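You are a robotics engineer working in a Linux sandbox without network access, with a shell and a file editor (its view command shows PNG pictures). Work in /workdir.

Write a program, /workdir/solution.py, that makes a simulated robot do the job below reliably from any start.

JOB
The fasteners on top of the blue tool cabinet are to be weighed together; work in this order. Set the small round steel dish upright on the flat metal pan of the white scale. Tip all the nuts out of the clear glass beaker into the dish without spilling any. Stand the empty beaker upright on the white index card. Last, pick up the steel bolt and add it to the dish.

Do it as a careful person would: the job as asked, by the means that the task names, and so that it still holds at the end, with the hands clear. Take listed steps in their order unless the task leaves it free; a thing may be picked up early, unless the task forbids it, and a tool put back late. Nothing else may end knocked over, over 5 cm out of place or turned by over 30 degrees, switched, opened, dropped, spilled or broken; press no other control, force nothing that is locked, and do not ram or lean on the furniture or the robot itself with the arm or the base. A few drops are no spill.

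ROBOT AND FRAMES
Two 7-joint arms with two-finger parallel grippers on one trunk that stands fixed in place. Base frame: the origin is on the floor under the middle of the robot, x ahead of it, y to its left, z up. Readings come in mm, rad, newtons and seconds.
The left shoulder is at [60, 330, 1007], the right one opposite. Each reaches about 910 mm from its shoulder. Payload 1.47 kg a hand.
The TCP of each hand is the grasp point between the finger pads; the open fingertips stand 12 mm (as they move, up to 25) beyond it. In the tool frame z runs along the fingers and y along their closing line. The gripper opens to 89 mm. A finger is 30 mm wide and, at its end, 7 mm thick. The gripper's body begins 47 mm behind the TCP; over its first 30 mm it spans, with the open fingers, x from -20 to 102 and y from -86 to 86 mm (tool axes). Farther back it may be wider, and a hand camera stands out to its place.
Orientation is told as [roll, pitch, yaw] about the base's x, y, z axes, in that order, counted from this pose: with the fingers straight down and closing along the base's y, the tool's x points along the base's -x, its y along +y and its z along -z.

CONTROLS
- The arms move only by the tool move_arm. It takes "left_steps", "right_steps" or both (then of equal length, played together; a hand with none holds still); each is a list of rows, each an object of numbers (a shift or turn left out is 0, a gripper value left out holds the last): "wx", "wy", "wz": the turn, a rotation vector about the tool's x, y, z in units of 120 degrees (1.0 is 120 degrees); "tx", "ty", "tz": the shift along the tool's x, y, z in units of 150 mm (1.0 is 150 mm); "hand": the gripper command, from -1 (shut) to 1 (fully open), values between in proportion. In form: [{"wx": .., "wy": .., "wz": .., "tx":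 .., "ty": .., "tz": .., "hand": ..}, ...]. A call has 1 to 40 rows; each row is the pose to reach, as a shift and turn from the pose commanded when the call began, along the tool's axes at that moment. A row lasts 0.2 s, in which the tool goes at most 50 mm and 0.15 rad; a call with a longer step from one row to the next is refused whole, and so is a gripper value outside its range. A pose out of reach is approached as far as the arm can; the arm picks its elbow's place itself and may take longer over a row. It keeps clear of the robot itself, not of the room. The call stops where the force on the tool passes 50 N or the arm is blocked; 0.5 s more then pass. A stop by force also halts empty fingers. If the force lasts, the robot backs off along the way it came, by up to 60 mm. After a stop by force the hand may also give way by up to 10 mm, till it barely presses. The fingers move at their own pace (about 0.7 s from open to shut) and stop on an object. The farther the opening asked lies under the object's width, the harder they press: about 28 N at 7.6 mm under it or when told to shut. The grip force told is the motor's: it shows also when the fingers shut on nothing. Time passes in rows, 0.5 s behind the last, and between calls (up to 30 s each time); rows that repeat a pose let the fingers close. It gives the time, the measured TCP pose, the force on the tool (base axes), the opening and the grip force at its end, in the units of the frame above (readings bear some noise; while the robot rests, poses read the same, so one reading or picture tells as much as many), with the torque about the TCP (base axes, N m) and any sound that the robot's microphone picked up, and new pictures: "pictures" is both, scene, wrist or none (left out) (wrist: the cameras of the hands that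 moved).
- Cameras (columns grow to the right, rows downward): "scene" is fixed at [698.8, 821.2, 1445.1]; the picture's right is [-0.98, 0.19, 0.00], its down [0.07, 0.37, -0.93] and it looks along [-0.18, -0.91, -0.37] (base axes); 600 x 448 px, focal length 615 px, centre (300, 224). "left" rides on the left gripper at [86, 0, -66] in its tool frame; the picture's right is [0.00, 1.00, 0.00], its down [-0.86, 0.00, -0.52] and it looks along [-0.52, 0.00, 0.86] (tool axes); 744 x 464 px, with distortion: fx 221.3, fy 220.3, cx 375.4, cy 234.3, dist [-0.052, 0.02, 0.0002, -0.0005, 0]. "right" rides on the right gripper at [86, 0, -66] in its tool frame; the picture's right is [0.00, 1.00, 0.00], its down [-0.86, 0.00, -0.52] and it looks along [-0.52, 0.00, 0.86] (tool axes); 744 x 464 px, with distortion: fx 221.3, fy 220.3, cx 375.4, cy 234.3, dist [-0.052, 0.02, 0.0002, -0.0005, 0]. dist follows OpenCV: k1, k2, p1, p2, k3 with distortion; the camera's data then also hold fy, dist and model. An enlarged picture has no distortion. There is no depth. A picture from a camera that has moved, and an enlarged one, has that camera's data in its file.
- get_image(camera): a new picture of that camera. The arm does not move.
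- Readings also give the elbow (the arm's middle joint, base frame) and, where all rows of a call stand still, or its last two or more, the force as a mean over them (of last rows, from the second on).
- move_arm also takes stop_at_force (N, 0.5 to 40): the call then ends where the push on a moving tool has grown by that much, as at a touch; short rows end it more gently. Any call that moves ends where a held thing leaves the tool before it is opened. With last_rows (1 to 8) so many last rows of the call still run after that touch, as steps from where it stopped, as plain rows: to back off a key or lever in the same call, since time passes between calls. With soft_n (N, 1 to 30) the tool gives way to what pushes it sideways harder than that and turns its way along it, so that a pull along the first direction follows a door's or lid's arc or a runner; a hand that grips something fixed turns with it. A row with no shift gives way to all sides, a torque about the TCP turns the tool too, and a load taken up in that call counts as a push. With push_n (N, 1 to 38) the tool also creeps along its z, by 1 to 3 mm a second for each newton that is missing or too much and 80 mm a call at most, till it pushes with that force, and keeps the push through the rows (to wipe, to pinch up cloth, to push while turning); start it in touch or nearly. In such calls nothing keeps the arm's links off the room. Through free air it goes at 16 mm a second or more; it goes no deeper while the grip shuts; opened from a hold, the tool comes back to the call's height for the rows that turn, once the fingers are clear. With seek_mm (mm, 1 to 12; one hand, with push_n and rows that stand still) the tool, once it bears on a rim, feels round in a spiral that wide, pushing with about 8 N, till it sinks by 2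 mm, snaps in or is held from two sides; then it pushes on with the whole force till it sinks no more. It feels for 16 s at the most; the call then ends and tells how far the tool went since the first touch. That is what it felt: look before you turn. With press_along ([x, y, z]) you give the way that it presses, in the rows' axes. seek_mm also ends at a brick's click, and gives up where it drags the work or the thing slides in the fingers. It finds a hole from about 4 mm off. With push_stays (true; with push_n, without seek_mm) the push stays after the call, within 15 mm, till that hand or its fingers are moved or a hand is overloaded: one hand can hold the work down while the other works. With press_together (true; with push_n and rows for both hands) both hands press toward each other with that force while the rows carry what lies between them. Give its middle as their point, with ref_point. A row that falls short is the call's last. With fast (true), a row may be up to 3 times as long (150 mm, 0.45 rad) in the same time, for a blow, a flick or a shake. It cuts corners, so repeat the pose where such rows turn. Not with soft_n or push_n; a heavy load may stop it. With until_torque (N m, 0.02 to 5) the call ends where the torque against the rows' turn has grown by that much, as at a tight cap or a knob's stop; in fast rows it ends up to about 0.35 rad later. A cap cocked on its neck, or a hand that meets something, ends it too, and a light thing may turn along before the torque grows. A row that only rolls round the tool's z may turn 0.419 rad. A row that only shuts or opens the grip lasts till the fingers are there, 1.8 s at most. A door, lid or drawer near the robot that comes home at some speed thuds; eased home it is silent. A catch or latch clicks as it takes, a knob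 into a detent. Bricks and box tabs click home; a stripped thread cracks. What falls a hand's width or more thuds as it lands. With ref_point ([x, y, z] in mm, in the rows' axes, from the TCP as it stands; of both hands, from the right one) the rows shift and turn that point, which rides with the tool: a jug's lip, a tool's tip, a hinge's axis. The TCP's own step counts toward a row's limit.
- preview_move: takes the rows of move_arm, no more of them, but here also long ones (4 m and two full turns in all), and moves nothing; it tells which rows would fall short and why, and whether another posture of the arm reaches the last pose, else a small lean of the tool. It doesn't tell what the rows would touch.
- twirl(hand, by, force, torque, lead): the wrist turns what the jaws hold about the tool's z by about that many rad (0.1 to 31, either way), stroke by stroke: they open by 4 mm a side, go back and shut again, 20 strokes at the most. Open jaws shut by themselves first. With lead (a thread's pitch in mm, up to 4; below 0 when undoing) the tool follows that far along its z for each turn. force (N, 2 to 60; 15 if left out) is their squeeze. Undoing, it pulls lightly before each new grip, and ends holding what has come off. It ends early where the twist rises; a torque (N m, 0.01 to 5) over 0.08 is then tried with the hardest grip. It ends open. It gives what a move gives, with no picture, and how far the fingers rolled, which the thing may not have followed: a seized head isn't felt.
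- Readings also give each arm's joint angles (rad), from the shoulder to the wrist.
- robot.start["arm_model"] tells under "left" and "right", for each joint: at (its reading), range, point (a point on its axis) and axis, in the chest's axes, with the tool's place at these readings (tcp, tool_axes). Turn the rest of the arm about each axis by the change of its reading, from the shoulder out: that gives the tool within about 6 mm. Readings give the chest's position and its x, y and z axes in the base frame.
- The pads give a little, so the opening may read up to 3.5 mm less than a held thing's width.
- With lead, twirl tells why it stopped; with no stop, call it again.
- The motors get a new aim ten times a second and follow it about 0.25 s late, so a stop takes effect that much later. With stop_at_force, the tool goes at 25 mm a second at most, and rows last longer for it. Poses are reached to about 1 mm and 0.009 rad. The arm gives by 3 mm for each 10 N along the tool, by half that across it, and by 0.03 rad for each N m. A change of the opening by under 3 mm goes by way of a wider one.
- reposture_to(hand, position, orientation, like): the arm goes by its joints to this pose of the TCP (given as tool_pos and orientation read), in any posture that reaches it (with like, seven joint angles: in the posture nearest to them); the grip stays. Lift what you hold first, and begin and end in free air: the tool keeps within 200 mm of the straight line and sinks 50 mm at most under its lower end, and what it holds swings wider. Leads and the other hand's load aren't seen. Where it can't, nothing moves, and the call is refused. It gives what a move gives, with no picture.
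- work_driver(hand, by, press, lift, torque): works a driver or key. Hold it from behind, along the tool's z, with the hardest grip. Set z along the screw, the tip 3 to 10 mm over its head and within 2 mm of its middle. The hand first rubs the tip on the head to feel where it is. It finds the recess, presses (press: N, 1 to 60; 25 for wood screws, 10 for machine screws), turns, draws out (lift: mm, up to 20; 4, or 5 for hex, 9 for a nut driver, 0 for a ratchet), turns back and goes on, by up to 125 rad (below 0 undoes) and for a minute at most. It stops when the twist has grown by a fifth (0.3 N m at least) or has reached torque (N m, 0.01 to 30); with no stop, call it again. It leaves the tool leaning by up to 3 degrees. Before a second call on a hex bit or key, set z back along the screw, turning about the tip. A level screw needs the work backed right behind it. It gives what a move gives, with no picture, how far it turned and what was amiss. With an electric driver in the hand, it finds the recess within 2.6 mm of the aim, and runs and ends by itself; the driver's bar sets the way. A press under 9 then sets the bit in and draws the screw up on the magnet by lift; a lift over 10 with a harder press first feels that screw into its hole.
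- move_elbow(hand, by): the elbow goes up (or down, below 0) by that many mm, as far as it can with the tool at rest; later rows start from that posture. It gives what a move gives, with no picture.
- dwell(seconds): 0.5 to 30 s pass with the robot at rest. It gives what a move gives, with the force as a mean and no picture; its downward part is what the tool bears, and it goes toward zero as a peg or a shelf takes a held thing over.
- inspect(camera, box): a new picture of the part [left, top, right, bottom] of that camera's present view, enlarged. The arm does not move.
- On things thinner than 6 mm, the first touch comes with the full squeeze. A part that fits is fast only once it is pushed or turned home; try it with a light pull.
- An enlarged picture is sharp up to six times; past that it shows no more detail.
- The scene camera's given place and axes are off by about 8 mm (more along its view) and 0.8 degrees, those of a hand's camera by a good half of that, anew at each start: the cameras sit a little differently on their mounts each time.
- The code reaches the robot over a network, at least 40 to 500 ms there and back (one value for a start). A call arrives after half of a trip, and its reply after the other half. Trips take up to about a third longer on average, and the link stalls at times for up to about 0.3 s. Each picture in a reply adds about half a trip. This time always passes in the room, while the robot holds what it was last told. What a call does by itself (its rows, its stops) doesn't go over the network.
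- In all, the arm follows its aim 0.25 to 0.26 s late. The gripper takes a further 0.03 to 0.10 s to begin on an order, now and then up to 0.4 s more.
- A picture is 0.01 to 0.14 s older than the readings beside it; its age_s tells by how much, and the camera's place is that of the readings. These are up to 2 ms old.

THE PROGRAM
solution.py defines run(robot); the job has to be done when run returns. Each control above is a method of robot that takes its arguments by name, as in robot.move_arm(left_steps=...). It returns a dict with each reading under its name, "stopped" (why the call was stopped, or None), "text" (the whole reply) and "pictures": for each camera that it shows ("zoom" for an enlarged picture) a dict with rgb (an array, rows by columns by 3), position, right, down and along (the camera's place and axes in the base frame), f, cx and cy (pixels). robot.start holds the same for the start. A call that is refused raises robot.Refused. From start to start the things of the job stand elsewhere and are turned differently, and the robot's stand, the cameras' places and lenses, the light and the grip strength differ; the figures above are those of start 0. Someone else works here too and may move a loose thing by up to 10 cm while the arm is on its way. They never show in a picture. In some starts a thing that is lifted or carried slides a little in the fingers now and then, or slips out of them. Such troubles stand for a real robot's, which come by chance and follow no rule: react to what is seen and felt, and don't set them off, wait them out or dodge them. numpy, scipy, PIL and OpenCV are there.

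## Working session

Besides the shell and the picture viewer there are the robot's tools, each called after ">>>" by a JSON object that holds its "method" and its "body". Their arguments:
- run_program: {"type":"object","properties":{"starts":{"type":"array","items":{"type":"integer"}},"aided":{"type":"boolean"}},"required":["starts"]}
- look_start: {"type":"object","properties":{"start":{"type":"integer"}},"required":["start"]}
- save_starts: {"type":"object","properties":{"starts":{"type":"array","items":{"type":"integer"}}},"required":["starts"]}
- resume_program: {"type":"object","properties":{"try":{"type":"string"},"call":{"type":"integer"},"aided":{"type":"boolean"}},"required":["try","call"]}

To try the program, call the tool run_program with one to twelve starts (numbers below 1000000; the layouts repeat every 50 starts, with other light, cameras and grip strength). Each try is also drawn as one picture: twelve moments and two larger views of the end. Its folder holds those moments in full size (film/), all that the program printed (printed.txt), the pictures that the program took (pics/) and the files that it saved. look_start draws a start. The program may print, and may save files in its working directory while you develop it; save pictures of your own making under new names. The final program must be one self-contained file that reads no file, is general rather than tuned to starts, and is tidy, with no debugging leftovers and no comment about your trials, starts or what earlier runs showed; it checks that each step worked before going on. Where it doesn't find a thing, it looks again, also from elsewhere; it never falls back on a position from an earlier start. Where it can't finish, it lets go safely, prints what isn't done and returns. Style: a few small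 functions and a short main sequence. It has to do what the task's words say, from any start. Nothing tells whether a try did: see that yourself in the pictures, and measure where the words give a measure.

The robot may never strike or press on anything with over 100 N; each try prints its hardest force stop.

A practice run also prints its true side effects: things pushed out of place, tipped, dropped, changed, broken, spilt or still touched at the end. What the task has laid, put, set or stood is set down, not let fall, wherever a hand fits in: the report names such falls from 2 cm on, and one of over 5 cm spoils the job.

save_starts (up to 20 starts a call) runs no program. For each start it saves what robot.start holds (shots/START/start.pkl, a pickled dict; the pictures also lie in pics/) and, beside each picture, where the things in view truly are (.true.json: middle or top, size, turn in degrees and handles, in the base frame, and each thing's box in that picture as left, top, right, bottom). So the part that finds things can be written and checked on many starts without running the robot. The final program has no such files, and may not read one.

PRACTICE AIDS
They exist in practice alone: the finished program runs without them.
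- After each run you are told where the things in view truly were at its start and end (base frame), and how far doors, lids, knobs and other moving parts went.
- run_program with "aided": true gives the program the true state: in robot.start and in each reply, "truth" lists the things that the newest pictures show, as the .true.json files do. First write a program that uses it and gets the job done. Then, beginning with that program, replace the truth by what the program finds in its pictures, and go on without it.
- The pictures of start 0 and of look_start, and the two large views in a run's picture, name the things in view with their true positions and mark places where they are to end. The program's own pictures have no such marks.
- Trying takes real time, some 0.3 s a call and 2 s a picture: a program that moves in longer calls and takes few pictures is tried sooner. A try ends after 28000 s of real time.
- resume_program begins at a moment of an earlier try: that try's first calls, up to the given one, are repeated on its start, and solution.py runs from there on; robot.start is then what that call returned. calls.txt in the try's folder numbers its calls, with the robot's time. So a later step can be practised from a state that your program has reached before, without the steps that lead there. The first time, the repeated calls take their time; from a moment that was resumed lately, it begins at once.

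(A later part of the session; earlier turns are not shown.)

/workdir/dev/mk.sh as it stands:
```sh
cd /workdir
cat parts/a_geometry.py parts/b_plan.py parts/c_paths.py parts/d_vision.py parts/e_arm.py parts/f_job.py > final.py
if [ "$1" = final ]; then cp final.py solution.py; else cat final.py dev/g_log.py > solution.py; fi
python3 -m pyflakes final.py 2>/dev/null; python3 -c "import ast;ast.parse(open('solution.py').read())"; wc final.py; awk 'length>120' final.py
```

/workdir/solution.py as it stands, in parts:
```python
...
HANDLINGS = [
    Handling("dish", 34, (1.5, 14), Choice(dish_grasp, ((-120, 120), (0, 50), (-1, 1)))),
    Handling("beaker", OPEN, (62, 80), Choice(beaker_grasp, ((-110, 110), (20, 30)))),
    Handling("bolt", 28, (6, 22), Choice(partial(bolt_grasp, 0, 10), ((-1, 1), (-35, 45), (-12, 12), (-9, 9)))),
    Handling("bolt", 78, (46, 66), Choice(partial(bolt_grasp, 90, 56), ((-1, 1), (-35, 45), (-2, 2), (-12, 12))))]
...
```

```bash
cd /workdir && cat > dev/h_len.py <<'E'

# ---- development only: skip the beaker, take the bolt by its ends
_steps=steps_left
def steps_left(cell): return [s for s in _steps(cell) if s not in (pour_nuts,stand_beaker_on_card)]
del HANDLINGS[2]
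E
sh dev/mk.sh && cat dev/h_len.py >> solution.py && cat dev/tr.sh dev/sum.py dev/verdict.py && ls runs | tail -8
```

```text
 1136  6377 52079 final.py
# compact trace: sh dev/tr.sh RUN [from-call] [to-call]
awk -v a=${2:-0} -v b=${3:-9999} '/^#/{n=substr($1,2)+0} n>=a&&n<=b' runs/$1/trace.txt | grep -v "survey/views\|~ nuts\| pic[0-9]" | sed 's/ q \[[^]]*\]//; s/\.0\([],]\)/\1/g; s/ t=[0-9.]*$//; s/set_dish_on_scale/dish/; s/stand_beaker_on_card/stand/; s/^      /  /' | cut -c1-150
"""python3 dev/sum.py 009  : score ranges and errors over the runs with these prefixes"""
import sys,glob,re,collections,numpy as np
ST=collections.defaultdict(list)
for p in sorted(f for a in sys.argv[1:] for f in glob.glob(f'/workdir/runs/{a}*/trace.txt')):
    run=p.split('/')[-2]; tag=''
    for l in open(p):
        m=re.match(r'#\d+ pic\d+ (\S+)',l)
        if m: tag=m[1].replace('set_dish_on_scale','dish').replace('stand_beaker_on_card','stand').replace('/pick_up/approach','/app').replace('/review_hold','').split('/views')[0]
        m=re.match(r'\s+find (\w+) n=(\d+) (\S+) .*?(?:err (\d+))? +(NOT FOUND)? t=',l)
        if m and not m[5]: ST[tag,m[1]].append((float(m[3]),float(m[4] or 0),run))
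        if m and m[5]: print('  not found',run,tag,l.strip()[:70])
        m=re.match(r'\s+(hold \w+|nut|indish) (-?\d\.\d+)',l)
        if m: ST['',m[1]].append((float(m[2]),0,run))
        m=re.match(r'\s+plan (\w+)',l)
for k,v in sorted(ST.items()):
    s=np.array([x[0] for x in v]); e=np.array([x[1] for x in v])
    print(f'{k[0]:22s}{k[1]:12s} n={len(v):3d} min {s.min():.2f} ({v[s.argmin()][2][9:]}) med {np.median(s):.2f} max {s.max():.2f}'+(f'  err med {np.median(e):.0f} max {e.max():.0f} ({v[e.argmax()][2][9:]})' if e.max() else ''))
"""python3 dev/verdict.py 011 : per aided run, the nuts seen in the last survey and what the program said"""
import sys,glob,re,numpy as np
for p in sorted(f for a in sys.argv[1:] for f in glob.glob(f'/workdir/runs/{a}*/trace.txt')):
    T=open(p).read().split('\n'); dish=None; best=[]; said=[]; big=[]
    last=max(i for i,l in enumerate(T) if 'add_bolt' in l or i==0)
    for i,l in enumerate(T):
        m=re.match(r'\s+~ dish (\[.*?\])',l)
        if m: dish=eval(m[1])
        m=re.match(r'\s+~ nuts (.*)',l)
        if m and i>last-12 and len(eval(m[1]))>=len(best): best=eval(m[1])
        if l.startswith('>>>'): said.append(l[4:].replace('Looking again: ',''))
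        m=re.match(r'\s+hold (\w+) (\S+) change (\[.*?\]) (\[.*?\])',l)
        if m and (np.linalg.norm(eval(m[3]))>8 or np.linalg.norm(eval(m[4]))>9): big.append(f'{m[1]} {np.linalg.norm(eval(m[3])):.0f}mm {np.linalg.norm(eval(m[4])):.0f}deg')
    r=[int(np.hypot(n[0]-dish[0],n[1]-dish[1])) for n in best] if dish else []
    print(p.split('/')[-2],'nuts',r,big or '',said or '')
012_start69
012_start70
012_start71
012_start72
013_start69
013_start71
013_start72
013_start73
```

>>> {"method": "run_program", "body": {"starts": [74,75,76], "aided": true}}

```text
start 74: the program ran to its end; ended at 190 s after 81 calls; force stops 0; side effects: none; picture: runs/014_start74/film.png
truly, at the start (base frame, mm): steel parts dish middle [748.0, -166.0, 981.0], turned 48.0 degrees; bench scale pan top [621.0, 140.0, 1030.0], turned -90.0 degrees; lab beaker middle [541.0, -162.0, 1007.0], turned 90.0 degrees; card top [619.0, -324.0, 962.0], turned 176.0 degrees; bolt middle [438.0, 149.0, 969.0], turned 137.0 degrees; nut dish top [748.0, -166.0, 974.0], turned 48.0 degrees; index card middle [619.0, -324.0, 961.0], turned 0.0 degrees; bench scale middle [653.0, 140.0, 995.0], turned 90.0 degrees
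truly, at the end (base frame, mm): steel parts dish middle [620.0, 135.0, 1051.0], turned 76.0 degrees; bench scale pan top [621.0, 140.0, 1030.0], turned -90.0 degrees; lab beaker middle [541.0, -162.0, 1007.0], turned 90.0 degrees; nut middle [541.0, -175.0, 968.0], turned 90.0 degrees; nut middle [522.0, -160.0, 968.0], turned 90.0 degrees; card top [619.0, -324.0, 962.0], turned 176.0 degrees; bolt middle [623.0, 143.0, 1053.0], turned 148.0 degrees; nut dish top [620.0, 135.0, 1044.0], turned 76.0 degrees; insulating tape middle [248.0, -590.0, 869.0], turned -90.0 degrees; tester power switch middle [476.0, -605.0, 910.0], turned to -30.0 degrees (shut -30.0, open 30.0); cell tester plug middle [536.0, -495.0, 916.0], turned -90.0 degrees; tester mode dial middle [477.0, -697.0, 910.0], turned to -66.0 degrees (shut -66.0, open 66.0); marker pen middle [218.0, -800.0, 869.0], turned -82.0 degrees
truly, parts that move: tester power switch turns from -30 (shut) to 30 (open) degrees: -30 at the start, -30 to -30 on the way, -30 at the end; tester mode dial turns from -66 (shut) to 66 (open) degrees: -66 at the start, -66 to -66 on the way, -66 at the end; scale power key slides from 0 (shut) to 2 (open) mm: -0 at the start, -0 to -0 on the way, -0 at the end; scale tare key slides from 0 (shut) to 2 (open) mm: -0 at the start, -0 to -0 on the way, -0 at the end; top tool cabinet drawer slides from 0 (shut) to 375 (open) mm: 0 at the start, 0 to 0 on the way, 0 at the end; first aid cabinet door turns from 0 (shut) to 105 (open) degrees: 0 at the start, 0 to 0 on the way, 0 at the end; second tool cabinet drawer slides from 0 (shut) to 375 (open) mm: 0 at the start, 0 to 0 on the way, 0 at the end; third tool cabinet drawer slides from 0 (shut) to 375 (open) mm: 0 at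 the start, 0 to 0 on the way, 0 at the end

start 75: the program ran to its end; ended at 173 s after 81 calls; force stops 0; side effects: none; picture: runs/014_start75/film.png
truly, at the start (base frame, mm): steel parts dish middle [790.0, -147.0, 981.0], turned 11.0 degrees; bench scale pan top [707.0, 190.0, 1030.0], turned -90.0 degrees; lab beaker middle [627.0, -112.0, 1007.0], turned 90.0 degrees; card top [572.0, -228.0, 962.0], turned -170.0 degrees; bolt middle [519.0, 195.0, 969.0], turned 117.0 degrees; nut dish top [790.0, -147.0, 974.0], turned 11.0 degrees; index card middle [572.0, -228.0, 961.0], turned 14.0 degrees
truly, at the end (base frame, mm): steel parts dish middle [701.0, 189.0, 1051.0], turned 23.0 degrees; bench scale pan top [707.0, 190.0, 1030.0], turned -90.0 degrees; lab beaker middle [627.0, -112.0, 1007.0], turned 90.0 degrees; nut middle [627.0, -125.0, 968.0], turned 90.0 degrees; nut middle [608.0, -110.0, 968.0], turned 90.0 degrees; nut middle [646.0, -110.0, 968.0], turned 90.0 degrees; card top [572.0, -228.0, 962.0], turned -170.0 degrees; bolt middle [700.0, 189.0, 1053.0], turned 116.0 degrees; nut dish top [701.0, 189.0, 1044.0], turned 23.0 degrees; insulating tape middle [298.0, -540.0, 869.0], turned -90.0 degrees; tester power switch middle [526.0, -555.0, 910.0], turned to -30.0 degrees (shut -30.0, open 30.0); marker pen middle [268.0, -750.0, 869.0], turned -82.0 degrees; tester mode dial middle [526.0, -647.0, 910.0], turned to -66.0 degrees (shut -66.0, open 66.0); cell tester plug middle [586.0, -445.0, 916.0], turned -90.0 degrees
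truly, parts that move: tester power switch turns from -30 (shut) to 30 (open) degrees: -30 at the start, -30 to -30 on the way, -30 at the end; tester mode dial turns from -66 (shut) to 66 (open) degrees: -66 at the start, -66 to -66 on the way, -66 at the end; scale power key slides from 0 (shut) to 2 (open) mm: -0 at the start, -0 to -0 on the way, -0 at the end; top tool cabinet drawer slides from 0 (shut) to 375 (open) mm: 0 at the start, 0 to 0 on the way, 0 at the end; scale tare key slides from 0 (shut) to 2 (open) mm: -0 at the start, -0 to -0 on the way, -0 at the end; first aid cabinet door turns from 0 (shut) to 105 (open) degrees: 0 at the start, 0 to 0 on the way, 0 at the end; second tool cabinet drawer slides from 0 (shut) to 375 (open) mm: 0 at the start, 0 to 0 on the way, 0 at the end; third tool cabinet drawer slides from 0 (shut) to 375 (open) mm: 0 at the start, 0 to 0 on the way, 0 at the end

start 76: the program ran to its end; ended at 702 s after 302 calls; force stops 0; side effects: none; picture: runs/014_start76/film.png
truly, at the start (base frame, mm): steel parts dish middle [810.0, -23.0, 981.0], turned 167.0 degrees; bench scale pan top [653.0, 240.0, 1030.0], turned -90.0 degrees; lab beaker middle [573.0, -62.0, 1007.0], turned 90.0 degrees; card top [648.0, -191.0, 962.0], turned -16.0 degrees; bolt middle [642.0, -64.0, 969.0], turned 99.0 degrees; nut dish top [810.0, -23.0, 974.0], turned 167.0 degrees
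truly, at the end (base frame, mm): steel parts dish middle [648.0, 232.0, 1051.0], turned -129.0 degrees; bench scale pan top [653.0, 240.0, 1030.0], turned -90.0 degrees; lab beaker middle [573.0, -62.0, 1007.0], turned 90.0 degrees; nut middle [573.0, -75.0, 968.0], turned 90.0 degrees; card top [648.0, -191.0, 962.0], turned -16.0 degrees; bolt middle [642.0, -64.0, 969.0], turned 99.0 degrees; nut dish top [648.0, 232.0, 1044.0], turned -129.0 degrees; insulating tape middle [298.0, -490.0, 869.0], turned -90.0 degrees; marker pen middle [268.0, -700.0, 869.0], turned -82.0 degrees; tester power switch middle [526.0, -505.0, 910.0], turned to -30.0 degrees (shut -30.0, open 30.0); tester mode dial middle [526.0, -597.0, 910.0], turned to -66.0 degrees (shut -66.0, open 66.0); tester start button middle [531.0, -675.0, 910.0], slid to -0.0 (shut 0.0, open 4.0)
truly, parts that move: tester power switch turns from -30 (shut) to 30 (open) degrees: -30 at the start, -30 to -30 on the way, -30 at the end; tester mode dial turns from -66 (shut) to 66 (open) degrees: -66 at the start, -66 to -66 on the way, -66 at the end; tester start button slides from 0 (shut) to 4 (open) mm: -0 at the start, -0 to -0 on the way, -0 at the end; scale power key slides from 0 (shut) to 2 (open) mm: -0 at the start, -0 to -0 on the way, -0 at the end; scale tare key slides from 0 (shut) to 2 (open) mm: -0 at the start, -0 to -0 on the way, -0 at the end; top tool cabinet drawer slides from 0 (shut) to 375 (open) mm: 0 at the start, 0 to 0 on the way, 0 at the end; first aid cabinet door turns from 0 (shut) to 105 (open) degrees: 0 at the start, 0 to 0 on the way, 0 at the end; second tool cabinet drawer slides from 0 (shut) to 375 (open) mm: 0 at the start, 0 to 0 on the way, 0 at the end
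Looking again: the dish is no longer where it was
Looking again: no hand has a clear way to the bolt
Looking again: no hand has a clear way to the bolt
Looking again: no hand has a clear way to the bolt
Looking again: no hand has a clear way to the bolt
Looking again: no hand has a clear way to the bolt
Looking again: no hand has a clear way to the bolt
Looking again: no hand has a clear way to the bolt
Looking again: no hand has a clear way to the bolt
Looking again: no hand has a clear way to the bolt
Looking again: no hand has a clear way to the bolt
Looking again: no hand has a clear way to the bolt
Looking again: no hand has a clear way to the bolt
Looking again: no hand has a clear way to the bolt
Looking again: no hand has a clear way to the bolt
Not done: add bolt
```

```bash
cd /workdir && for s in 74 75; do sh dev/tr.sh 014_start$s | grep -A45 "plan bolt" | tail -48 | head -50; echo ------; done
```

```text
  plan bolt 78 y=330 cost 69 z [0.03, 0.07, -1] [[78, 6]]
  plan bolt 78 y=-330 cost 76 z [-0.01, 0.35, -0.94] [[-180, 11]]
#42 109.8 add_bolt/pick_up/bring/take_posture r [248.1, -506.2, 1207.4] F [-0.3, -0.4, 0.3] w 34.1  
#43 112.8 add_bolt/pick_up/bring/take_posture l [435.4, 151.7, 1180.2] F [-0.3, -0.4, 0.4] w 88.9  
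#44 114.4 add_bolt/pick_up/approach l [433.3, 152.8, 1075.3] F [-0.5, -0.8, -0.2] w 78.0  
  find bolt n=1 0.80 [436, 149, 960] yaw -40 err 2 
#46 118.4 add_bolt/pick_up/approach l [439.8, 154.2, 1038.3] F [0.4, 0.6, 0] w 78.0  
  find bolt n=1 0.84 [436, 148, 960] yaw -41 err 3 
#48 121.7 add_bolt/pick_up/approach l [440.3, 155.9, 1011.6] F [-0.7, 1, -0.7] w 78.0  
  find bolt n=1 0.82 [436, 147, 960] yaw -40 err 3 
#50 124.8 add_bolt/pick_up/approach l [439.9, 154.9, 991.7] F [-0.4, 0.5, -0.8] w 78.0  
#51 127.4 add_bolt/pick_up/approach l [442.1, 153.8, 978.9] F [-0.2, 0.9, 1.3] w 78.0 TOUCH 
#52 128.3 add_bolt/pick_up/approach l [442.1, 155.1, 984.5] F [0.3, -0.4, -0.7] w 78.0  
#53 130.0 add_bolt/pick_up/grip l [442, 154.3, 985.3] F [-0.1, 0.1, -0.4] w 57.6  
#54 132.7 add_bolt/pick_up l [442.6, 154.1, 1114.1] F [0.2, 0.3, -1.2] w 57.6  
  ~ bolt [439, 148, 1098] yaw 137.0 tilt 2
#55 135.3 add_bolt/carry_along l [620.1, 148, 1136.8] F [0.3, 0.4, -0.3] w 57.6  
  ~ bolt [619, 141, 1120] yaw 145.0 tilt 7
  find dish n=1 0.65 [621, 137, 1030] yaw 0 err 2 
#57 137.0 add_bolt/set_down l [623.6, 146, 1136.2] F [-0.7, -0.8, -0.8] w 57.6  
  ~ bolt [623, 139, 1120] yaw 146.0 tilt 7
#58 139.6 add_bolt/set_down l [623, 146.9, 1094.6] F [-0.1, 0.2, -0.5] w 57.6  
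  ~ bolt [622, 140, 1079] yaw 146.0 tilt 7
#59 142.7 add_bolt/set_down l [622.9, 146.6, 1072.2] F [-0.2, 0.4, 1] w 57.6 TOUCH 
  ~ bolt [622, 140, 1056] yaw 145.0 tilt 7
#60 144.1 add_bolt/set_down/grip l [622, 146.8, 1072] F [0, -0.1, 0.2] w 78.4  
  ~ bolt [623, 143, 1053] yaw 148.0 tilt 0
#61 145.8 add_bolt/set_down l [623.4, 145.4, 1134] F [1, -0.3, -0.6] w 78.4  
  indish 0.90 n=1
#63 148.4 free_hands/rise l [553.2, 169.2, 1182] F [0.9, -0.5, -0.4] w 78.4  
  find pan n=8 0.87 [618, 139, 1030] yaw 0 err 4 
  find dish n=8 0.75 [618, 134, 1030] yaw 0 err 2 
  find beaker n=8 0.54 [541, -159, 960] yaw 0 err 3 
  find card n=8 0.96 [617, -321, 960] yaw 0 err 3 
#81 189.4 withdraw/bring/take_posture r [250.3, -506.5, 1206.8] F [-0.1, 0.2, 0.6] w 34.1  
END nuts [[319, 968], [310, 968]]
------
  plan bolt 78 y=330 cost 30 z [0.02, 0.15, -0.99] [[-142, 10]]
  plan bolt 78 y=-330 cost 54 z [0.01, 0.49, -0.87] [[176, 23]]
#43 103.8 add_bolt/pick_up/bring/take_posture r [249.5, -506.7, 1207] F [0.4, 0.4, -0.7] w 34.2  
#44 105.8 add_bolt/pick_up/bring/take_posture l [502.4, 188.2, 1179.2] F [0.2, -0.3, 0] w 88.6  
#45 107.2 add_bolt/pick_up/approach l [502.9, 190.6, 1074.7] F [-0.7, 0, 0.1] w 78.0  
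  find bolt n=1 0.71 [519, 195, 960] yaw -65 err 0 
#47 110.5 add_bolt/pick_up/approach l [508.4, 191.7, 1038] F [-0.7, -0.3, -0.6] w 78.0  
  find bolt n=1 0.68 [519, 195, 960] yaw -64 err 0 
#49 113.6 add_bolt/pick_up/approach l [513.5, 194.2, 1012.8] F [-0.5, -0.4, -0.1] w 78.0  
  find bolt n=1 0.66 [520, 195, 960] yaw -63 err 1 
#51 116.4 add_bolt/pick_up/approach l [515.8, 193.1, 992.3] F [0, -0.1, 0.1] w 78.0  
#52 118.6 add_bolt/pick_up/approach l [518.1, 193.6, 979.2] F [0.8, -0.7, 1.8] w 78.0  
#53 120.3 add_bolt/pick_up/grip l [518.2, 195.9, 984] F [-3.4, 3.5, 11.2] w 57.9  
#54 122.9 add_bolt/pick_up l [518.3, 192.8, 1107.8] F [-0.3, 0, -1.1] w 57.9  
  ~ bolt [520, 193, 1092] yaw 116.0 tilt 1
#55 125.3 add_bolt/carry_along l [694.9, 190.3, 1137.9] F [1, -0.7, 0.2] w 57.9  
  ~ bolt [699, 190, 1123] yaw 115.0 tilt 10
  find dish n=1 0.90 [700, 189, 1030] yaw 0 err 1 
#57 126.6 add_bolt/set_down l [693.3, 188.8, 1137.1] F [-0.1, 0.3, -0.4] w 57.9  
#58 128.8 add_bolt/set_down l [694.2, 190.4, 1097] F [0.5, 0.4, 0] w 57.9  
  ~ bolt [698, 190, 1082] yaw 115.0 tilt 10
#59 132.0 add_bolt/set_down l [694.3, 189.5, 1073] F [-1, -0.3, 0.7] w 57.9 TOUCH 
  ~ bolt [698, 189, 1058] yaw 115.0 tilt 10
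#60 133.1 add_bolt/set_down/grip l [694.2, 189.6, 1073] F [-0.1, -0.3, -0.1] w 77.7  
  ~ bolt [700, 189, 1053] yaw 116.0 tilt 0
#61 134.7 add_bolt/set_down l [694.1, 190.1, 1136.9] F [0.2, -1.2, -0.3] w 77.7  
  indish 0.95 n=1
#63 137.2 free_hands/rise l [567.2, 217.8, 1181.4] F [0.5, 0.1, 0.1] w 78.4  
  find pan n=8 0.87 [708, 191, 1030] yaw 0 err 2 
  find dish n=8 0.76 [703, 191, 1030] yaw 0 err 2 
  find beaker n=8 0.54 [628, -110, 960] yaw 0 err 2 
  find card n=8 0.97 [573, -229, 960] yaw 14 err 1 
#81 172.5 withdraw/bring/take_posture r [249.4, -506.1, 1206.6] F [0.1, 0, 0.8] w 34.2  
END nuts [[322, 968], [313, 968], [304, 968]]
------
```

```bash
cd /workdir && sh dev/mk.sh
```

```text
 1136  6377 52079 final.py
```

>>> {"method": "run_program", "body": {"starts": [77,78,79,107,110,104,121,126], "aided": true}}

```text
start 77: the program ran to its end; ended at 473 s after 200 calls; force stops 0; side effects: none; picture: runs/015_start77/film.png
truly, at the start (base frame, mm): steel parts dish middle [795.0, -140.0, 981.0], turned -87.0 degrees; bench scale pan top [704.0, 190.0, 1030.0], turned -90.0 degrees; lab beaker middle [624.0, -112.0, 1007.0], turned 90.0 degrees; card top [599.0, -206.0, 962.0], turned 175.0 degrees; bolt middle [495.0, -4.0, 969.0], turned -32.0 degrees; nut dish top [795.0, -140.0, 974.0], turned -87.0 degrees
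truly, at the end (base frame, mm): steel parts dish middle [701.0, 187.0, 1051.0], turned -75.0 degrees; bench scale pan top [704.0, 190.0, 1030.0], turned -90.0 degrees; lab beaker middle [596.0, -207.0, 1010.0], turned 75.0 degrees; nut middle [671.0, 163.0, 1048.0], turned 81.0 degrees; nut middle [652.0, 190.0, 1048.0], turned -40.0 degrees; nut middle [683.0, 210.0, 1048.0], turned 39.0 degrees; nut middle [673.0, 139.0, 1052.0], turned 101.0 degrees; card top [599.0, -206.0, 962.0], turned 175.0 degrees; bolt middle [705.0, 188.0, 1050.0], turned -7.0 degrees; nut dish top [701.0, 187.0, 1044.0], turned -75.0 degrees; insulating tape middle [298.0, -540.0, 869.0], turned -90.0 degrees; tester power switch middle [526.0, -555.0, 910.0], turned to -30.0 degrees (shut -30.0, open 30.0); marker pen middle [268.0, -750.0, 869.0], turned -82.0 degrees; tester mode dial middle [526.0, -647.0, 910.0], turned to -66.0 degrees (shut -66.0, open 66.0); cell tester plug middle [586.0, -445.0, 916.0], turned -90.0 degrees
truly, parts that move: tester power switch turns from -30 (shut) to 30 (open) degrees: -30 at the start, -30 to -30 on the way, -30 at the end; tester mode dial turns from -66 (shut) to 66 (open) degrees: -66 at the start, -66 to -66 on the way, -66 at the end; top tool cabinet drawer slides from 0 (shut) to 375 (open) mm: 0 at the start, 0 to 0 on the way, 0 at the end; scale power key slides from 0 (shut) to 2 (open) mm: -0 at the start, -0 to -0 on the way, -0 at the end; scale tare key slides from 0 (shut) to 2 (open) mm: -0 at the start, -0 to -0 on the way, -0 at the end; first aid cabinet door turns from 0 (shut) to 105 (open) degrees: 0 at the start, 0 to 0 on the way, 0 at the end; second tool cabinet drawer slides from 0 (shut) to 375 (open) mm: 0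 at the start, 0 to 0 on the way, 0 at the end; third tool cabinet drawer slides from 0 (shut) to 375 (open) mm: 0 at the start, 0 to 0 on the way, 0 at the end
Looking again: the bolt is not between the fingers
Looking again: the bolt is not between the fingers

start 78: the program ran to its end; ended at 246 s after 120 calls; force stops 0; side effects: none; picture: runs/015_start78/film.png
truly, at the start (base frame, mm): steel parts dish middle [776.0, -198.0, 981.0], turned 145.0 degrees; bench scale pan top [668.0, 190.0, 1030.0], turned -90.0 degrees; lab beaker middle [588.0, -112.0, 1007.0], turned 90.0 degrees; card top [552.0, -236.0, 962.0], turned -44.0 degrees; bolt middle [496.0, 13.0, 969.0], turned -177.0 degrees; nut dish top [776.0, -198.0, 974.0], turned 145.0 degrees; index card middle [552.0, -236.0, 961.0], turned 140.0 degrees
truly, at the end (base frame, mm): steel parts dish middle [666.0, 191.0, 1051.0], turned 175.0 degrees; bench scale pan top [668.0, 190.0, 1030.0], turned -90.0 degrees; lab beaker middle [548.0, -236.0, 1010.0], turned 51.0 degrees; nut middle [695.0, 149.0, 1052.0], turned -121.0 degrees; nut middle [659.0, 174.0, 1052.0], turned -1.0 degrees; nut middle [631.0, 185.0, 1048.0], turned 122.0 degrees; nut middle [672.0, 189.0, 1048.0], turned -28.0 degrees; card top [552.0, -236.0, 962.0], turned -44.0 degrees; bolt middle [663.0, 203.0, 1053.0], turned -152.0 degrees; nut dish top [666.0, 191.0, 1044.0], turned 175.0 degrees; insulating tape middle [298.0, -540.0, 869.0], turned -90.0 degrees; tester power switch middle [526.0, -555.0, 910.0], turned to -30.0 degrees (shut -30.0, open 30.0); marker pen middle [268.0, -750.0, 869.0], turned -82.0 degrees; tester mode dial middle [526.0, -647.0, 910.0], turned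 to -66.0 degrees (shut -66.0, open 66.0); cell tester plug middle [586.0, -445.0, 916.0], turned -90.0 degrees
truly, parts that move: tester power switch turns from -30 (shut) to 30 (open) degrees: -30 at the start, -30 to -30 on the way, -30 at the end; tester mode dial turns from -66 (shut) to 66 (open) degrees: -66 at the start, -66 to -66 on the way, -66 at the end; scale power key slides from 0 (shut) to 2 (open) mm: -0 at the start, -0 to -0 on the way, -0 at the end; scale tare key slides from 0 (shut) to 2 (open) mm: -0 at the start, -0 to -0 on the way, -0 at the end; top tool cabinet drawer slides from 0 (shut) to 375 (open) mm: 0 at the start, 0 to 0 on the way, 0 at the end; first aid cabinet door turns from 0 (shut) to 105 (open) degrees: 0 at the start, 0 to 0 on the way, 0 at the end; second tool cabinet drawer slides from 0 (shut) to 375 (open) mm: 0 at the start, 0 to 0 on the way, 0 at the end; third tool cabinet drawer slides from 0 (shut) to 375 (open) mm: 0 at the start, 0 to 0 on the way, 0 at the end

start 79: the program ran to its end; ended at 388 s after 171 calls; force stops 0; side effects: none; picture: runs/015_start79/film.png
truly, at the start (base frame, mm): steel parts dish middle [822.0, -94.0, 981.0], turned 82.0 degrees; bench scale pan top [706.0, 190.0, 1030.0], turned -90.0 degrees; lab beaker middle [626.0, -112.0, 1007.0], turned 90.0 degrees; card top [645.0, -239.0, 962.0], turned 177.0 degrees; bolt middle [468.0, 169.0, 969.0], turned -108.0 degrees; nut dish top [822.0, -94.0, 974.0], turned 82.0 degrees
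truly, at the end (base frame, mm): steel parts dish middle [692.0, 177.0, 1051.0], turned 111.0 degrees; bench scale pan top [706.0, 190.0, 1030.0], turned -90.0 degrees; lab beaker middle [643.0, -240.0, 1010.0], turned 89.0 degrees; nut middle [708.0, 153.0, 1052.0], turned 38.0 degrees; nut middle [743.0, 198.0, 1052.0], turned -67.0 degrees; nut middle [693.0, 141.0, 1048.0], turned 136.0 degrees; nut middle [712.0, 207.0, 1048.0], turned -106.0 degrees; card top [645.0, -239.0, 962.0], turned 178.0 degrees; bolt middle [688.0, 179.0, 1053.0], turned -47.0 degrees; nut dish top [692.0, 177.0, 1044.0], turned 111.0 degrees; insulating tape middle [298.0, -540.0, 869.0], turned -90.0 degrees; tester power switch middle [526.0, -555.0, 910.0], turned to -30.0 degrees (shut -30.0, open 30.0); marker pen middle [268.0, -750.0, 869.0], turned -82.0 degrees; tester mode dial middle [526.0, -647.0, 910.0], turned to -66.0 degrees (shut -66.0, open 66.0); cell tester plug middle [586.0, -445.0, 916.0], turned -90.0 degrees
truly, parts that move: tester power switch turns from -30 (shut) to 30 (open) degrees: -30 at the start, -30 to -30 on the way, -30 at the end; tester mode dial turns from -66 (shut) to 66 (open) degrees: -66 at the start, -66 to -66 on the way, -66 at the end; top tool cabinet drawer slides from 0 (shut) to 375 (open) mm: 0 at the start, 0 to 0 on the way, 0 at the end; scale power key slides from 0 (shut) to 2 (open) mm: -0 at the start, -0 to -0 on the way, -0 at the end; scale tare key slides from 0 (shut) to 2 (open) mm: -0 at the start, -0 to -0 on the way, -0 at the end; first aid cabinet door turns from 0 (shut) to 105 (open) degrees: 0 at the start, 0 to 0 on the way, 0 at the end; second tool cabinet drawer slides from 0 (shut) to 375 (open) mm: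 0 at the start, 0 to 0 on the way, 0 at the end; third tool cabinet drawer slides from 0 (shut) to 375 (open) mm: 0 at the start, 0 to 0 on the way, 0 at the end
Looking again: the dish does not sit in the fingers as it should
Looking again: the dish is not between the fingers

start 107: the program ran to its end; ended at 292 s after 120 calls; force stops 0; side effects: none; picture: runs/015_start107/film.png
truly, at the start (base frame, mm): steel parts dish middle [428.0, -603.0, 981.0], turned 32.0 degrees; bench scale pan top [625.0, -305.0, 1031.0], turned -135.0 degrees; lab beaker middle [362.0, -455.0, 1007.0], turned 45.0 degrees; nut middle [374.0, -443.0, 968.0], turned 45.0 degrees; nut middle [377.0, -467.0, 968.0], turned 45.0 degrees; card top [245.0, -550.0, 962.0], turned -118.0 degrees; bolt middle [412.0, -357.0, 969.0], turned 130.0 degrees; nut dish top [428.0, -603.0, 974.0], turned 32.0 degrees; index card middle [245.0, -550.0, 961.0], turned 66.0 degrees; top tool cabinet drawer middle [452.0, -424.0, 872.0], slid to 0.0 (shut 0.0, open 375.0); first aid cabinet door middle [583.0, -556.0, 1580.0], turned to 0.0 degrees (shut 0.0, open 105.0); bench scale middle [649.0, -328.0, 996.0], turned 45.0 degrees
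truly, at the end (base frame, mm): steel parts dish middle [628.0, -303.0, 1052.0], turned 69.0 degrees; bench scale pan top [625.0, -305.0, 1031.0], turned -135.0 degrees; lab beaker middle [243.0, -548.0, 1010.0], turned 19.0 degrees; nut middle [617.0, -337.0, 1049.0], turned -11.0 degrees; nut middle [645.0, -263.0, 1049.0], turned -128.0 degrees; nut middle [671.0, -281.0, 1053.0], turned 11.0 degrees; nut middle [659.0, -296.0, 1049.0], turned 99.0 degrees; card top [245.0, -550.0, 962.0], turned -118.0 degrees; bolt middle [629.0, -299.0, 1054.0], turned 119.0 degrees; nut dish top [628.0, -303.0, 1045.0], turned 69.0 degrees; index card middle [245.0, -550.0, 961.0], turned 66.0 degrees; top tool cabinet drawer middle [452.0, -424.0, 872.0], slid to 0.0 (shut 0.0, open 375.0); cell tester plug middle [135.0, -764.0, 916.0], turned -135.0 degrees
truly, parts that move: top tool cabinet drawer slides from 0 (shut) to 375 (open) mm: 0 at the start, 0 to 0 on the way, 0 at the end; first aid cabinet door turns from 0 (shut) to 105 (open) degrees: 0 at the start, 0 to 0 on the way, 0 at the end; scale power key slides from 0 (shut) to 2 (open) mm: -0 at the start, -0 to -0 on the way, -0 at the end; scale tare key slides from 0 (shut) to 2 (open) mm: -0 at the start, -0 to -0 on the way, -0 at the end; second tool cabinet drawer slides from 0 (shut) to 375 (open) mm: 0 at the start, 0 to 0 on the way, 0 at the end; tester power switch turns from -30 (shut) to 30 (open) degrees: -30 at the start, -30 to -30 on the way, -30 at the end; third tool cabinet drawer slides from 0 (shut) to 375 (open) mm: 0 at the start, 0 to 0 on the way, 0 at the end; fourth tool cabinet drawer slides from 0 (shut) to 375 (open) mm: 0 at the start, 0 to 0 on the way, 0 at the end

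start 110: the program ran to its end; ended at 320 s after 144 calls; force stops 0; side effects: none; picture: runs/015_start110/film.png
truly, at the start (base frame, mm): steel parts dish middle [766.0, -212.0, 981.0], turned 135.0 degrees; bench scale pan top [645.0, 190.0, 1030.0], turned -90.0 degrees; lab beaker middle [565.0, -112.0, 1007.0], turned 90.0 degrees; card top [475.0, -64.0, 962.0], turned 86.0 degrees; bolt middle [423.0, 106.0, 969.0], turned 105.0 degrees; nut dish top [766.0, -212.0, 974.0], turned 135.0 degrees; index card middle [475.0, -64.0, 961.0], turned -90.0 degrees; top tool cabinet drawer middle [519.0, 20.0, 872.0], slid to 0.0 (shut 0.0, open 375.0)
truly, at the end (base frame, mm): steel parts dish middle [643.0, 188.0, 1051.0], turned 158.0 degrees; bench scale pan top [645.0, 190.0, 1030.0], turned -90.0 degrees; lab beaker middle [474.0, -66.0, 1010.0], turned 136.0 degrees; nut middle [667.0, 145.0, 1052.0], turned 71.0 degrees; nut middle [648.0, 224.0, 1048.0], turned -10.0 degrees; nut middle [612.0, 150.0, 1052.0], turned -167.0 degrees; nut middle [622.0, 204.0, 1048.0], turned 86.0 degrees; card top [475.0, -64.0, 962.0], turned 86.0 degrees; bolt middle [640.0, 192.0, 1053.0], turned 102.0 degrees; nut dish top [643.0, 188.0, 1044.0], turned 158.0 degrees; insulating tape middle [248.0, -540.0, 869.0], turned -90.0 degrees; tester power switch middle [476.0, -555.0, 910.0], turned to -30.0 degrees (shut -30.0, open 30.0); tester mode dial middle [477.0, -647.0, 910.0], turned to -66.0 degrees (shut -66.0, open 66.0); cell tester plug middle [536.0, -445.0, 916.0], turned -90.0 degrees; marker pen middle [218.0, -750.0, 869.0], turned -82.0 degrees; tester start button middle [481.0, -725.0, 910.0], slid to -0.0 (shut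 0.0, open 4.0)
truly, parts that move: top tool cabinet drawer slides from 0 (shut) to 375 (open) mm: 0 at the start, 0 to 0 on the way, 0 at the end; tester power switch turns from -30 (shut) to 30 (open) degrees: -30 at the start, -30 to -30 on the way, -30 at the end; tester mode dial turns from -66 (shut) to 66 (open) degrees: -66 at the start, -66 to -66 on the way, -66 at the end; tester start button slides from 0 (shut) to 4 (open) mm: -0 at the start, -0 to -0 on the way, -0 at the end; scale power key slides from 0 (shut) to 2 (open) mm: -0 at the start, -0 to -0 on the way, -0 at the end; scale tare key slides from 0 (shut) to 2 (open) mm: -0 at the start, -0 to -0 on the way, -0 at the end; first aid cabinet door turns from 0 (shut) to 105 (open) degrees: 0 at the start, 0 to 0 on the way, 0 at the end; second tool cabinet drawer slides from 0 (shut) to 375 (open) mm: 0 at the start, 0 to 0 on the way, 0 at the end
Looking again: the dish is no longer where it was

start 104: the program ran to its end; ended at 464 s after 189 calls; force stops 0; side effects: none; picture: runs/015_start104/film.png
truly, at the start (base frame, mm): steel parts dish middle [774.0, 41.0, 981.0], turned 85.0 degrees; bench scale pan top [608.0, 278.0, 1031.0], turned -90.0 degrees; lab beaker middle [528.0, -24.0, 1007.0], turned 90.0 degrees; card top [685.0, -122.0, 962.0], turned 161.0 degrees; bolt middle [515.0, -100.0, 969.0], turned -143.0 degrees; nut dish top [774.0, 41.0, 974.0], turned 85.0 degrees
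truly, at the end (base frame, mm): steel parts dish middle [601.0, 279.0, 1052.0], turned 87.0 degrees; bench scale pan top [608.0, 278.0, 1031.0], turned -90.0 degrees; lab beaker middle [684.0, -123.0, 1010.0], turned 69.0 degrees; nut middle [620.0, 249.0, 1053.0], turned 164.0 degrees; nut middle [581.0, 298.0, 1049.0], turned 13.0 degrees; nut middle [624.0, 232.0, 1053.0], turned -77.0 degrees; nut middle [613.0, 261.0, 1053.0], turned 50.0 degrees; card top [685.0, -122.0, 962.0], turned 161.0 degrees; bolt middle [597.0, 274.0, 1054.0], turned -100.0 degrees; nut dish top [601.0, 279.0, 1045.0], turned 87.0 degrees; insulating tape middle [298.0, -490.0, 869.0], turned -90.0 degrees; marker pen middle [268.0, -700.0, 869.0], turned -82.0 degrees; tester power switch middle [526.0, -505.0, 910.0], turned to -30.0 degrees (shut -30.0, open 30.0); tester mode dial middle [526.0, -597.0, 910.0], turned to -66.0 degrees (shut -66.0, open 66.0); tester start button middle [531.0, -675.0, 910.0], slid to -0.0 (shut 0.0, open 4.0)
truly, parts that move: tester power switch turns from -30 (shut) to 30 (open) degrees: -30 at the start, -30 to -30 on the way, -30 at the end; tester mode dial turns from -66 (shut) to 66 (open) degrees: -66 at the start, -66 to -66 on the way, -66 at the end; tester start button slides from 0 (shut) to 4 (open) mm: -0 at the start, -0 to -0 on the way, -0 at the end; scale power key slides from 0 (shut) to 2 (open) mm: -0 at the start, -0 to -0 on the way, -0 at the end; scale tare key slides from 0 (shut) to 2 (open) mm: -0 at the start, -0 to -0 on the way, -0 at the end; top tool cabinet drawer slides from 0 (shut) to 375 (open) mm: 0 at the start, 0 to 0 on the way, 0 at the end; first aid cabinet door turns from 0 (shut) to 105 (open)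 degrees: 0 at the start, 0 to 0 on the way, 0 at the end; second tool cabinet drawer slides from 0 (shut) to 375 (open) mm: 0 at the start, 0 to 0 on the way, 0 at the end
Looking again: the beaker is not between the fingers
Looking again: the beaker has slid too far down in the fingers

start 121: the program ran to its end; ended at 294 s after 124 calls; force stops 0; side effects: none; picture: runs/015_start121/film.png
truly, at the start (base frame, mm): steel parts dish middle [787.0, -163.0, 981.0], turned 43.0 degrees; bench scale pan top [713.0, 190.0, 1031.0], turned -90.0 degrees; lab beaker middle [633.0, -112.0, 1007.0], turned 90.0 degrees; card top [518.0, -76.0, 962.0], turned 163.0 degrees; bolt middle [617.0, -245.0, 969.0], turned 22.0 degrees; nut dish top [787.0, -163.0, 974.0], turned 43.0 degrees; index card middle [518.0, -76.0, 961.0], turned -13.0 degrees
truly, at the end (base frame, mm): steel parts dish middle [708.0, 184.0, 1052.0], turned 69.0 degrees; bench scale pan top [713.0, 190.0, 1031.0], turned -90.0 degrees; lab beaker middle [518.0, -77.0, 1010.0], turned 78.0 degrees; nut middle [655.0, 166.0, 1052.0], turned -85.0 degrees; nut middle [694.0, 181.0, 1049.0], turned -40.0 degrees; nut middle [707.0, 202.0, 1049.0], turned 53.0 degrees; card top [518.0, -76.0, 962.0], turned 163.0 degrees; bolt middle [722.0, 178.0, 1050.0], turned 54.0 degrees; nut dish top [708.0, 184.0, 1045.0], turned 69.0 degrees; insulating tape middle [298.0, -540.0, 869.0], turned -90.0 degrees; tester power switch middle [526.0, -555.0, 910.0], turned to -30.0 degrees (shut -30.0, open 30.0); marker pen middle [268.0, -750.0, 869.0], turned -82.0 degrees; tester mode dial middle [527.0, -647.0, 910.0], turned to -66.0 degrees (shut -66.0, open 66.0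); cell tester plug middle [586.0, -445.0, 916.0], turned -90.0 degrees
truly, parts that move: tester power switch turns from -30 (shut) to 30 (open) degrees: -30 at the start, -30 to -30 on the way, -30 at the end; tester mode dial turns from -66 (shut) to 66 (open) degrees: -66 at the start, -66 to -66 on the way, -66 at the end; top tool cabinet drawer slides from 0 (shut) to 375 (open) mm: 0 at the start, 0 to 0 on the way, 0 at the end; scale power key slides from 0 (shut) to 2 (open) mm: -0 at the start, -0 to -0 on the way, -0 at the end; scale tare key slides from 0 (shut) to 2 (open) mm: -0 at the start, -0 to -0 on the way, -0 at the end; first aid cabinet door turns from 0 (shut) to 105 (open) degrees: 0 at the start, 0 to 0 on the way, 0 at the end; second tool cabinet drawer slides from 0 (shut) to 375 (open) mm: 0 at the start, 0 to 0 on the way, 0 at the end; third tool cabinet drawer slides from 0 (shut) to 375 (open) mm: 0 at the start, 0 to 0 on the way, 0 at the end
refused pour_nuts/pick_up/bring/take_posture

start 126: the program ran to its end; ended at 426 s after 191 calls; force stops 0; side effects: none; picture: runs/015_start126/film.png
truly, at the start (base frame, mm): steel parts dish middle [810.0, -23.0, 981.0], turned 167.0 degrees; bench scale pan top [653.0, 240.0, 1030.0], turned -90.0 degrees; lab beaker middle [573.0, -62.0, 1007.0], turned 90.0 degrees; card top [648.0, -191.0, 962.0], turned -16.0 degrees; bolt middle [642.0, -64.0, 969.0], turned 99.0 degrees; nut dish top [810.0, -23.0, 974.0], turned 167.0 degrees; index card middle [648.0, -191.0, 961.0], turned 168.0 degrees; bench scale middle [685.0, 240.0, 995.0], turned 90.0 degrees
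truly, at the end (base frame, mm): steel parts dish middle [649.0, 234.0, 1051.0], turned -176.0 degrees; bench scale pan top [653.0, 240.0, 1030.0], turned -90.0 degrees; lab beaker middle [644.0, -192.0, 1010.0], turned 73.0 degrees; nut middle [640.0, 204.0, 1052.0], turned -99.0 degrees; nut middle [691.0, 204.0, 1052.0], turned -60.0 degrees; nut middle [634.0, 184.0, 1052.0], turned -133.0 degrees; nut middle [632.0, 249.0, 1052.0], turned -20.0 degrees; card top [648.0, -191.0, 962.0], turned -16.0 degrees; bolt middle [656.0, 245.0, 1049.0], turned 125.0 degrees; nut dish top [649.0, 234.0, 1044.0], turned -176.0 degrees; insulating tape middle [298.0, -490.0, 869.0], turned -90.0 degrees; marker pen middle [268.0, -700.0, 869.0], turned -82.0 degrees; tester power switch middle [526.0, -505.0, 910.0], turned to -30.0 degrees (shut -30.0, open 30.0); tester mode dial middle [526.0, -597.0, 910.0], turned to -66.0 degrees (shut -66.0, open 66.0); tester start button middle [531.0, -675.0, 910.0], slid to -0.0 (shut 0.0, open 4.0)
truly, parts that move: tester power switch turns from -30 (shut) to 30 (open) degrees: -30 at the start, -30 to -30 on the way, -30 at the end; tester mode dial turns from -66 (shut) to 66 (open) degrees: -66 at the start, -66 to -66 on the way, -66 at the end; tester start button slides from 0 (shut) to 4 (open) mm: -0 at the start, -0 to -0 on the way, -0 at the end; scale power key slides from 0 (shut) to 2 (open) mm: -0 at the start, -0 to -0 on the way, -0 at the end; scale tare key slides from 0 (shut) to 2 (open) mm: -0 at the start, -0 to -0 on the way, -0 at the end; top tool cabinet drawer slides from 0 (shut) to 375 (open) mm: 0 at the start, 0 to 0 on the way, 0 at the end; first aid cabinet door turns from 0 (shut) to 105 (open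) degrees: 0 at the start, 0 to 0 on the way, 0 at the end; second tool cabinet drawer slides from 0 (shut) to 375 (open) mm: 0 at the start, 0 to 0 on the way, 0 at the end
Looking again: the beaker has slid too far down in the fingers
Looking again: the bolt is not between the fingers
refused withdraw/bring/take_posture
```

```bash
cd /workdir && python3 dev/verdict.py 015 && python3 dev/sum.py 015 && grep -n "~ nuts" runs/015_start121/trace.txt | tail -8; grep END runs/015*/trace.txt
```

```text
015_start104 nuts [34, 28, 51, 20] ['dish 9mm 4deg', 'beaker 41mm 14deg'] ['the beaker is not between the fingers', 'the beaker has slid too far down in the fingers']
015_start107 nuts [34, 44, 48, 32]  
015_start110 nuts [49, 36, 49, 26]  ['the dish is no longer where it was']
015_start121 nuts [55, 14, 49, 18]  
015_start126 nuts [30, 51, 51, 23] ['beaker 47mm 13deg'] ['the beaker has slid too far down in the fingers', 'the bolt is not between the fingers']
015_start77 nuts [38, 49, 29, 55] ['dish 11mm 5deg'] ['the bolt is not between the fingers', 'the bolt is not between the fingers']
015_start78 nuts [50, 17, 35, 6]  
015_start79 nuts [29, 54, 37, 35]  ['the dish does not sit in the fingers as it should', 'the dish is not between the fingers']
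  not found 015_start77 survey find pan n=10 0.46 [721.0, 166.0, 1030.0] yaw 85 err 29 NOT FOUND t=4.
  not found 015_start79 survey find pan n=10 0.49 [704.0, 188.0, 1030.0] yaw 177 err 3 NOT FOUND t=6.
                      hold beaker  n= 66 min 0.67 (79) med 0.82 max 0.88
                      hold dish    n= 17 min 0.50 (79) med 0.87 max 0.90
                      indish       n=  8 min 0.87 (78) med 0.92 max 0.94
                      nut          n= 16 min 0.17 (121) med 0.24 max 0.30
add_bolt              dish         n=  8 min 0.65 (110) med 0.81 max 0.90  err med 1 max 3 (107)
add_bolt/app          bolt         n= 33 min 0.60 (79) med 0.72 max 0.80  err med 2 max 5 (104)
dish                  dish         n=  8 min 0.78 (78) med 0.83 max 0.86  err med 2 max 3 (104)
dish/app              dish         n= 38 min 0.87 (110) med 0.93 max 0.96  err med 1 max 2 (110)
pour_nuts/app         beaker       n= 44 min 0.56 (110) med 0.64 max 0.73  err med 2 max 3 (104)
pour_nuts/review_beakerdish         n= 16 min 0.73 (107) med 0.80 max 0.86  err med 2 max 4 (107)
stand                 beaker       n=  8 min 0.60 (121) med 0.66 max 0.75  err med 2 max 3 (126)
stand                 card         n= 16 min 0.87 (104) med 0.91 max 0.94  err med 1 max 2 (126)
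survey                beaker       n= 24 min 0.47 (104) med 0.58 max 0.65  err med 2 max 4 (110)
survey                bolt         n= 16 min 0.69 (77) med 0.73 max 0.79  err med 1 max 4 (77)
survey                cabinet      n=  8 min 0.41 (110) med 0.46 max 0.54
survey                card         n= 24 min 0.91 (121) med 0.95 max 0.99  err med 1 max 3 (78)
survey                dish         n= 24 min 0.73 (79) med 0.78 max 0.87  err med 2 max 4 (110)
survey                pan          n= 24 min 0.86 (121) med 0.88 max 0.91  err med 2 max 4 (110)
survey/find_cabinet   cabinet      n=  8 min 0.46 (77) med 0.51 max 0.56
129:      ~ nuts [[757, 175, 1049]]
139:      ~ nuts [[694, 181, 1049], [757, 175, 1049], [708, 201, 1049]]
151:      ~ nuts [[757, 175, 1049], [708, 201, 1049]]
179:      ~ nuts [[757, 175, 1049]]
190:      ~ nuts [[655, 166, 1052], [694, 181, 1049], [757, 175, 1049], [707, 202, 1049]]
205:      ~ nuts [[655, 166, 1052], [694, 181, 1049]]
208:      ~ nuts [[655, 166, 1052], [694, 181, 1049], [757, 175, 1049], [707, 202, 1049]]
213:      ~ nuts [[655, 166, 1052], [694, 181, 1049], [707, 202, 1049]]
runs/015_start104/trace.txt:END nuts [[35, 1053], [27, 1049], [52, 1053], [21, 1053]]
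runs/015_start107/trace.txt:END nuts [[35, 1049], [43, 1049], [48, 1053], [31, 1049]]
runs/015_start110/trace.txt:END nuts [[49, 1052], [49, 1052], [26, 1048]]
runs/015_start121/trace.txt:END nuts [[55, 1052], [14, 1049], [18, 1049]]
runs/015_start126/trace.txt:END nuts [[31, 1052], [51, 1052], [52, 1052], [22, 1052]]
runs/015_start77/trace.txt:END nuts [[38, 1048], [49, 1048], [29, 1048], [55, 1052]]
runs/015_start78/trace.txt:END nuts [[51, 1052], [18, 1052], [35, 1048], [6, 1048]]
runs/015_start79/trace.txt:END nuts [[28, 1052], [36, 1048]]
```

```bash
cd /workdir && sh dev/tr.sh 015_start79 18 75; grep -n "REFUSED" runs/015*/trace.txt | cut -c1-400
```

```text
  find cabinet n=10 0.42 [667, 23, 960] yaw -0 
  find pan n=10 0.49 [704, 188, 1030] yaw 177 err 3 NOT FOUND
  find pan n=18 0.86 [703, 191, 1030] yaw -1 err 3 
  find dish n=18 0.78 [821, -94, 960] yaw 0 err 1 
  find beaker n=18 0.59 [626, -110, 960] yaw 0 err 2 
  find card n=18 0.91 [645, -240, 960] yaw 1 err 1 
  find bolt n=18 0.76 [468, 169, 960] yaw 75 err 0 
  plan dish 34 y=330 None
  plan dish 34 y=-330 cost 20 z [0.71, 0.16, -0.68] [[147, 3]]
#39 89.6 dish/pick_up/bring/take_posture r [568.4, -221.5, 1179.6] F [0, -0.4, -0.1] w 88.8  
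#40 92.7 dish/pick_up/approach r [755, -181.4, 1068.1] F [0.4, -0.2, -0.1] w 33.5  
  find dish n=1 0.92 [821, -94, 960] yaw 0 err 1 
#42 95.6 dish/pick_up/approach r [779.4, -176.5, 1042.9] F [0.6, -0.3, 0.6] w 33.5  
  find dish n=1 0.93 [821, -95, 960] yaw 0 err 2 
#44 98.2 dish/pick_up/approach r [798.5, -171.9, 1024] F [0.2, 0.4, -0.3] w 33.5  
  find dish n=1 0.95 [820, -95, 960] yaw 0 err 2 
#46 100.5 dish/pick_up/approach r [811.8, -169.1, 1011] F [-0.1, 0.2, 0.6] w 33.5  
#47 102.0 dish/pick_up/approach r [819.2, -167.1, 1004.7] F [0.4, -0.2, 0.5] w 33.5  
  find dish n=1 0.95 [821, -94, 960] yaw 0 err 1 
#49 103.9 dish/pick_up/grip r [818.9, -166.5, 1005] F [-0.1, 0.6, 0.6] w 6.0  
  ~ dish [825, -95, 981] yaw 79.0 tilt 0
#50 106.7 dish/pick_up r [817.9, -167.6, 1137.9] F [-0.3, -0.3, 0.9] w 10.7  
  ~ dish [790, -134, 993] yaw 87.0 tilt 15
  ~ dish [772, -133, 982] yaw 97.0 tilt 1
  hold dish 0.50 change [0, 0, 0] [0, 0, 0] foot [820, -95, 1093] tilt 0
>>> Looking again: the dish does not sit in the fingers as it should
#52 108.5 free_hands r [818.7, -167.2, 1134.8] F [-0.9, 1, -0.4] w 0.0 STOPPED stopped in row 1 (right hand): the held thing left the tool; the comman
>>> Looking again: the dish is not between the fingers
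#53 112.0 free_hands/rise r [569.5, -221.3, 1179.2] F [0, -0.6, -0.7] w 0.0  
  find pan n=8 0.91 [704, 190, 1030] yaw -0 err 2 
  find dish n=8 0.85 [772, -133, 960] yaw 0 err 1 
  find beaker n=8 0.58 [625, -110, 960] yaw 0 err 2 
  find card n=8 0.93 [644, -239, 960] yaw 1 err 1 
  find bolt n=8 0.79 [468, 169, 960] yaw 75 err 0 
  plan dish 34 y=330 cost 32 z [0.7, -0.33, -0.64] [[-159, 1]]
  plan dish 34 y=-330 cost 22 z [0.67, 0.04, -0.74] [[145, 17]]
#72 156.0 dish/pick_up/bring/take_posture r [570.2, -230.7, 1180.3] F [0.8, -0.1, -0.4] w 0.0  
#73 158.1 dish/pick_up/approach r [694.1, -207.8, 1071.5] F [-0.5, 0.5, 0.4] w 34.0  
  find dish n=1 0.93 [770, -132, 960] yaw 0 err 2 
#75 160.7 dish/pick_up/approach r [716.7, -204.2, 1046.5] F [0.1, 0.2, 0] w 34.0  
runs/015_start121/trace.txt:72:#44 pour_nuts/pick_up/bring/take_posture REFUSED it found no way there; nothing moved {'hand': 'left', 'position': [453.73496682281893, -9.66568254808405, 1180.0000000010787], 'orientation': [-1.1173728609037425e-11, 1.209102996952868, 2.9081732139974514], 'like': [0.8405581247793936, -0.40445430633154894, 0.006633272838886928, 2.2802082882050296, -1.3704100381531525
runs/015_start126/trace.txt:319:#189 withdraw/bring/take_posture REFUSED it found no way there; nothing moved {'hand': 'right', 'position': [249.50794043153832, -506.44792127362564, 1206.702127422059], 'orientation': [3.054933286228412e-05, 0.2915984878185345, 2.3916249256315885], 'like': [-0.75, -0.85, 0.0, 2.1, 0.0, 1.6, 0.0]}
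```

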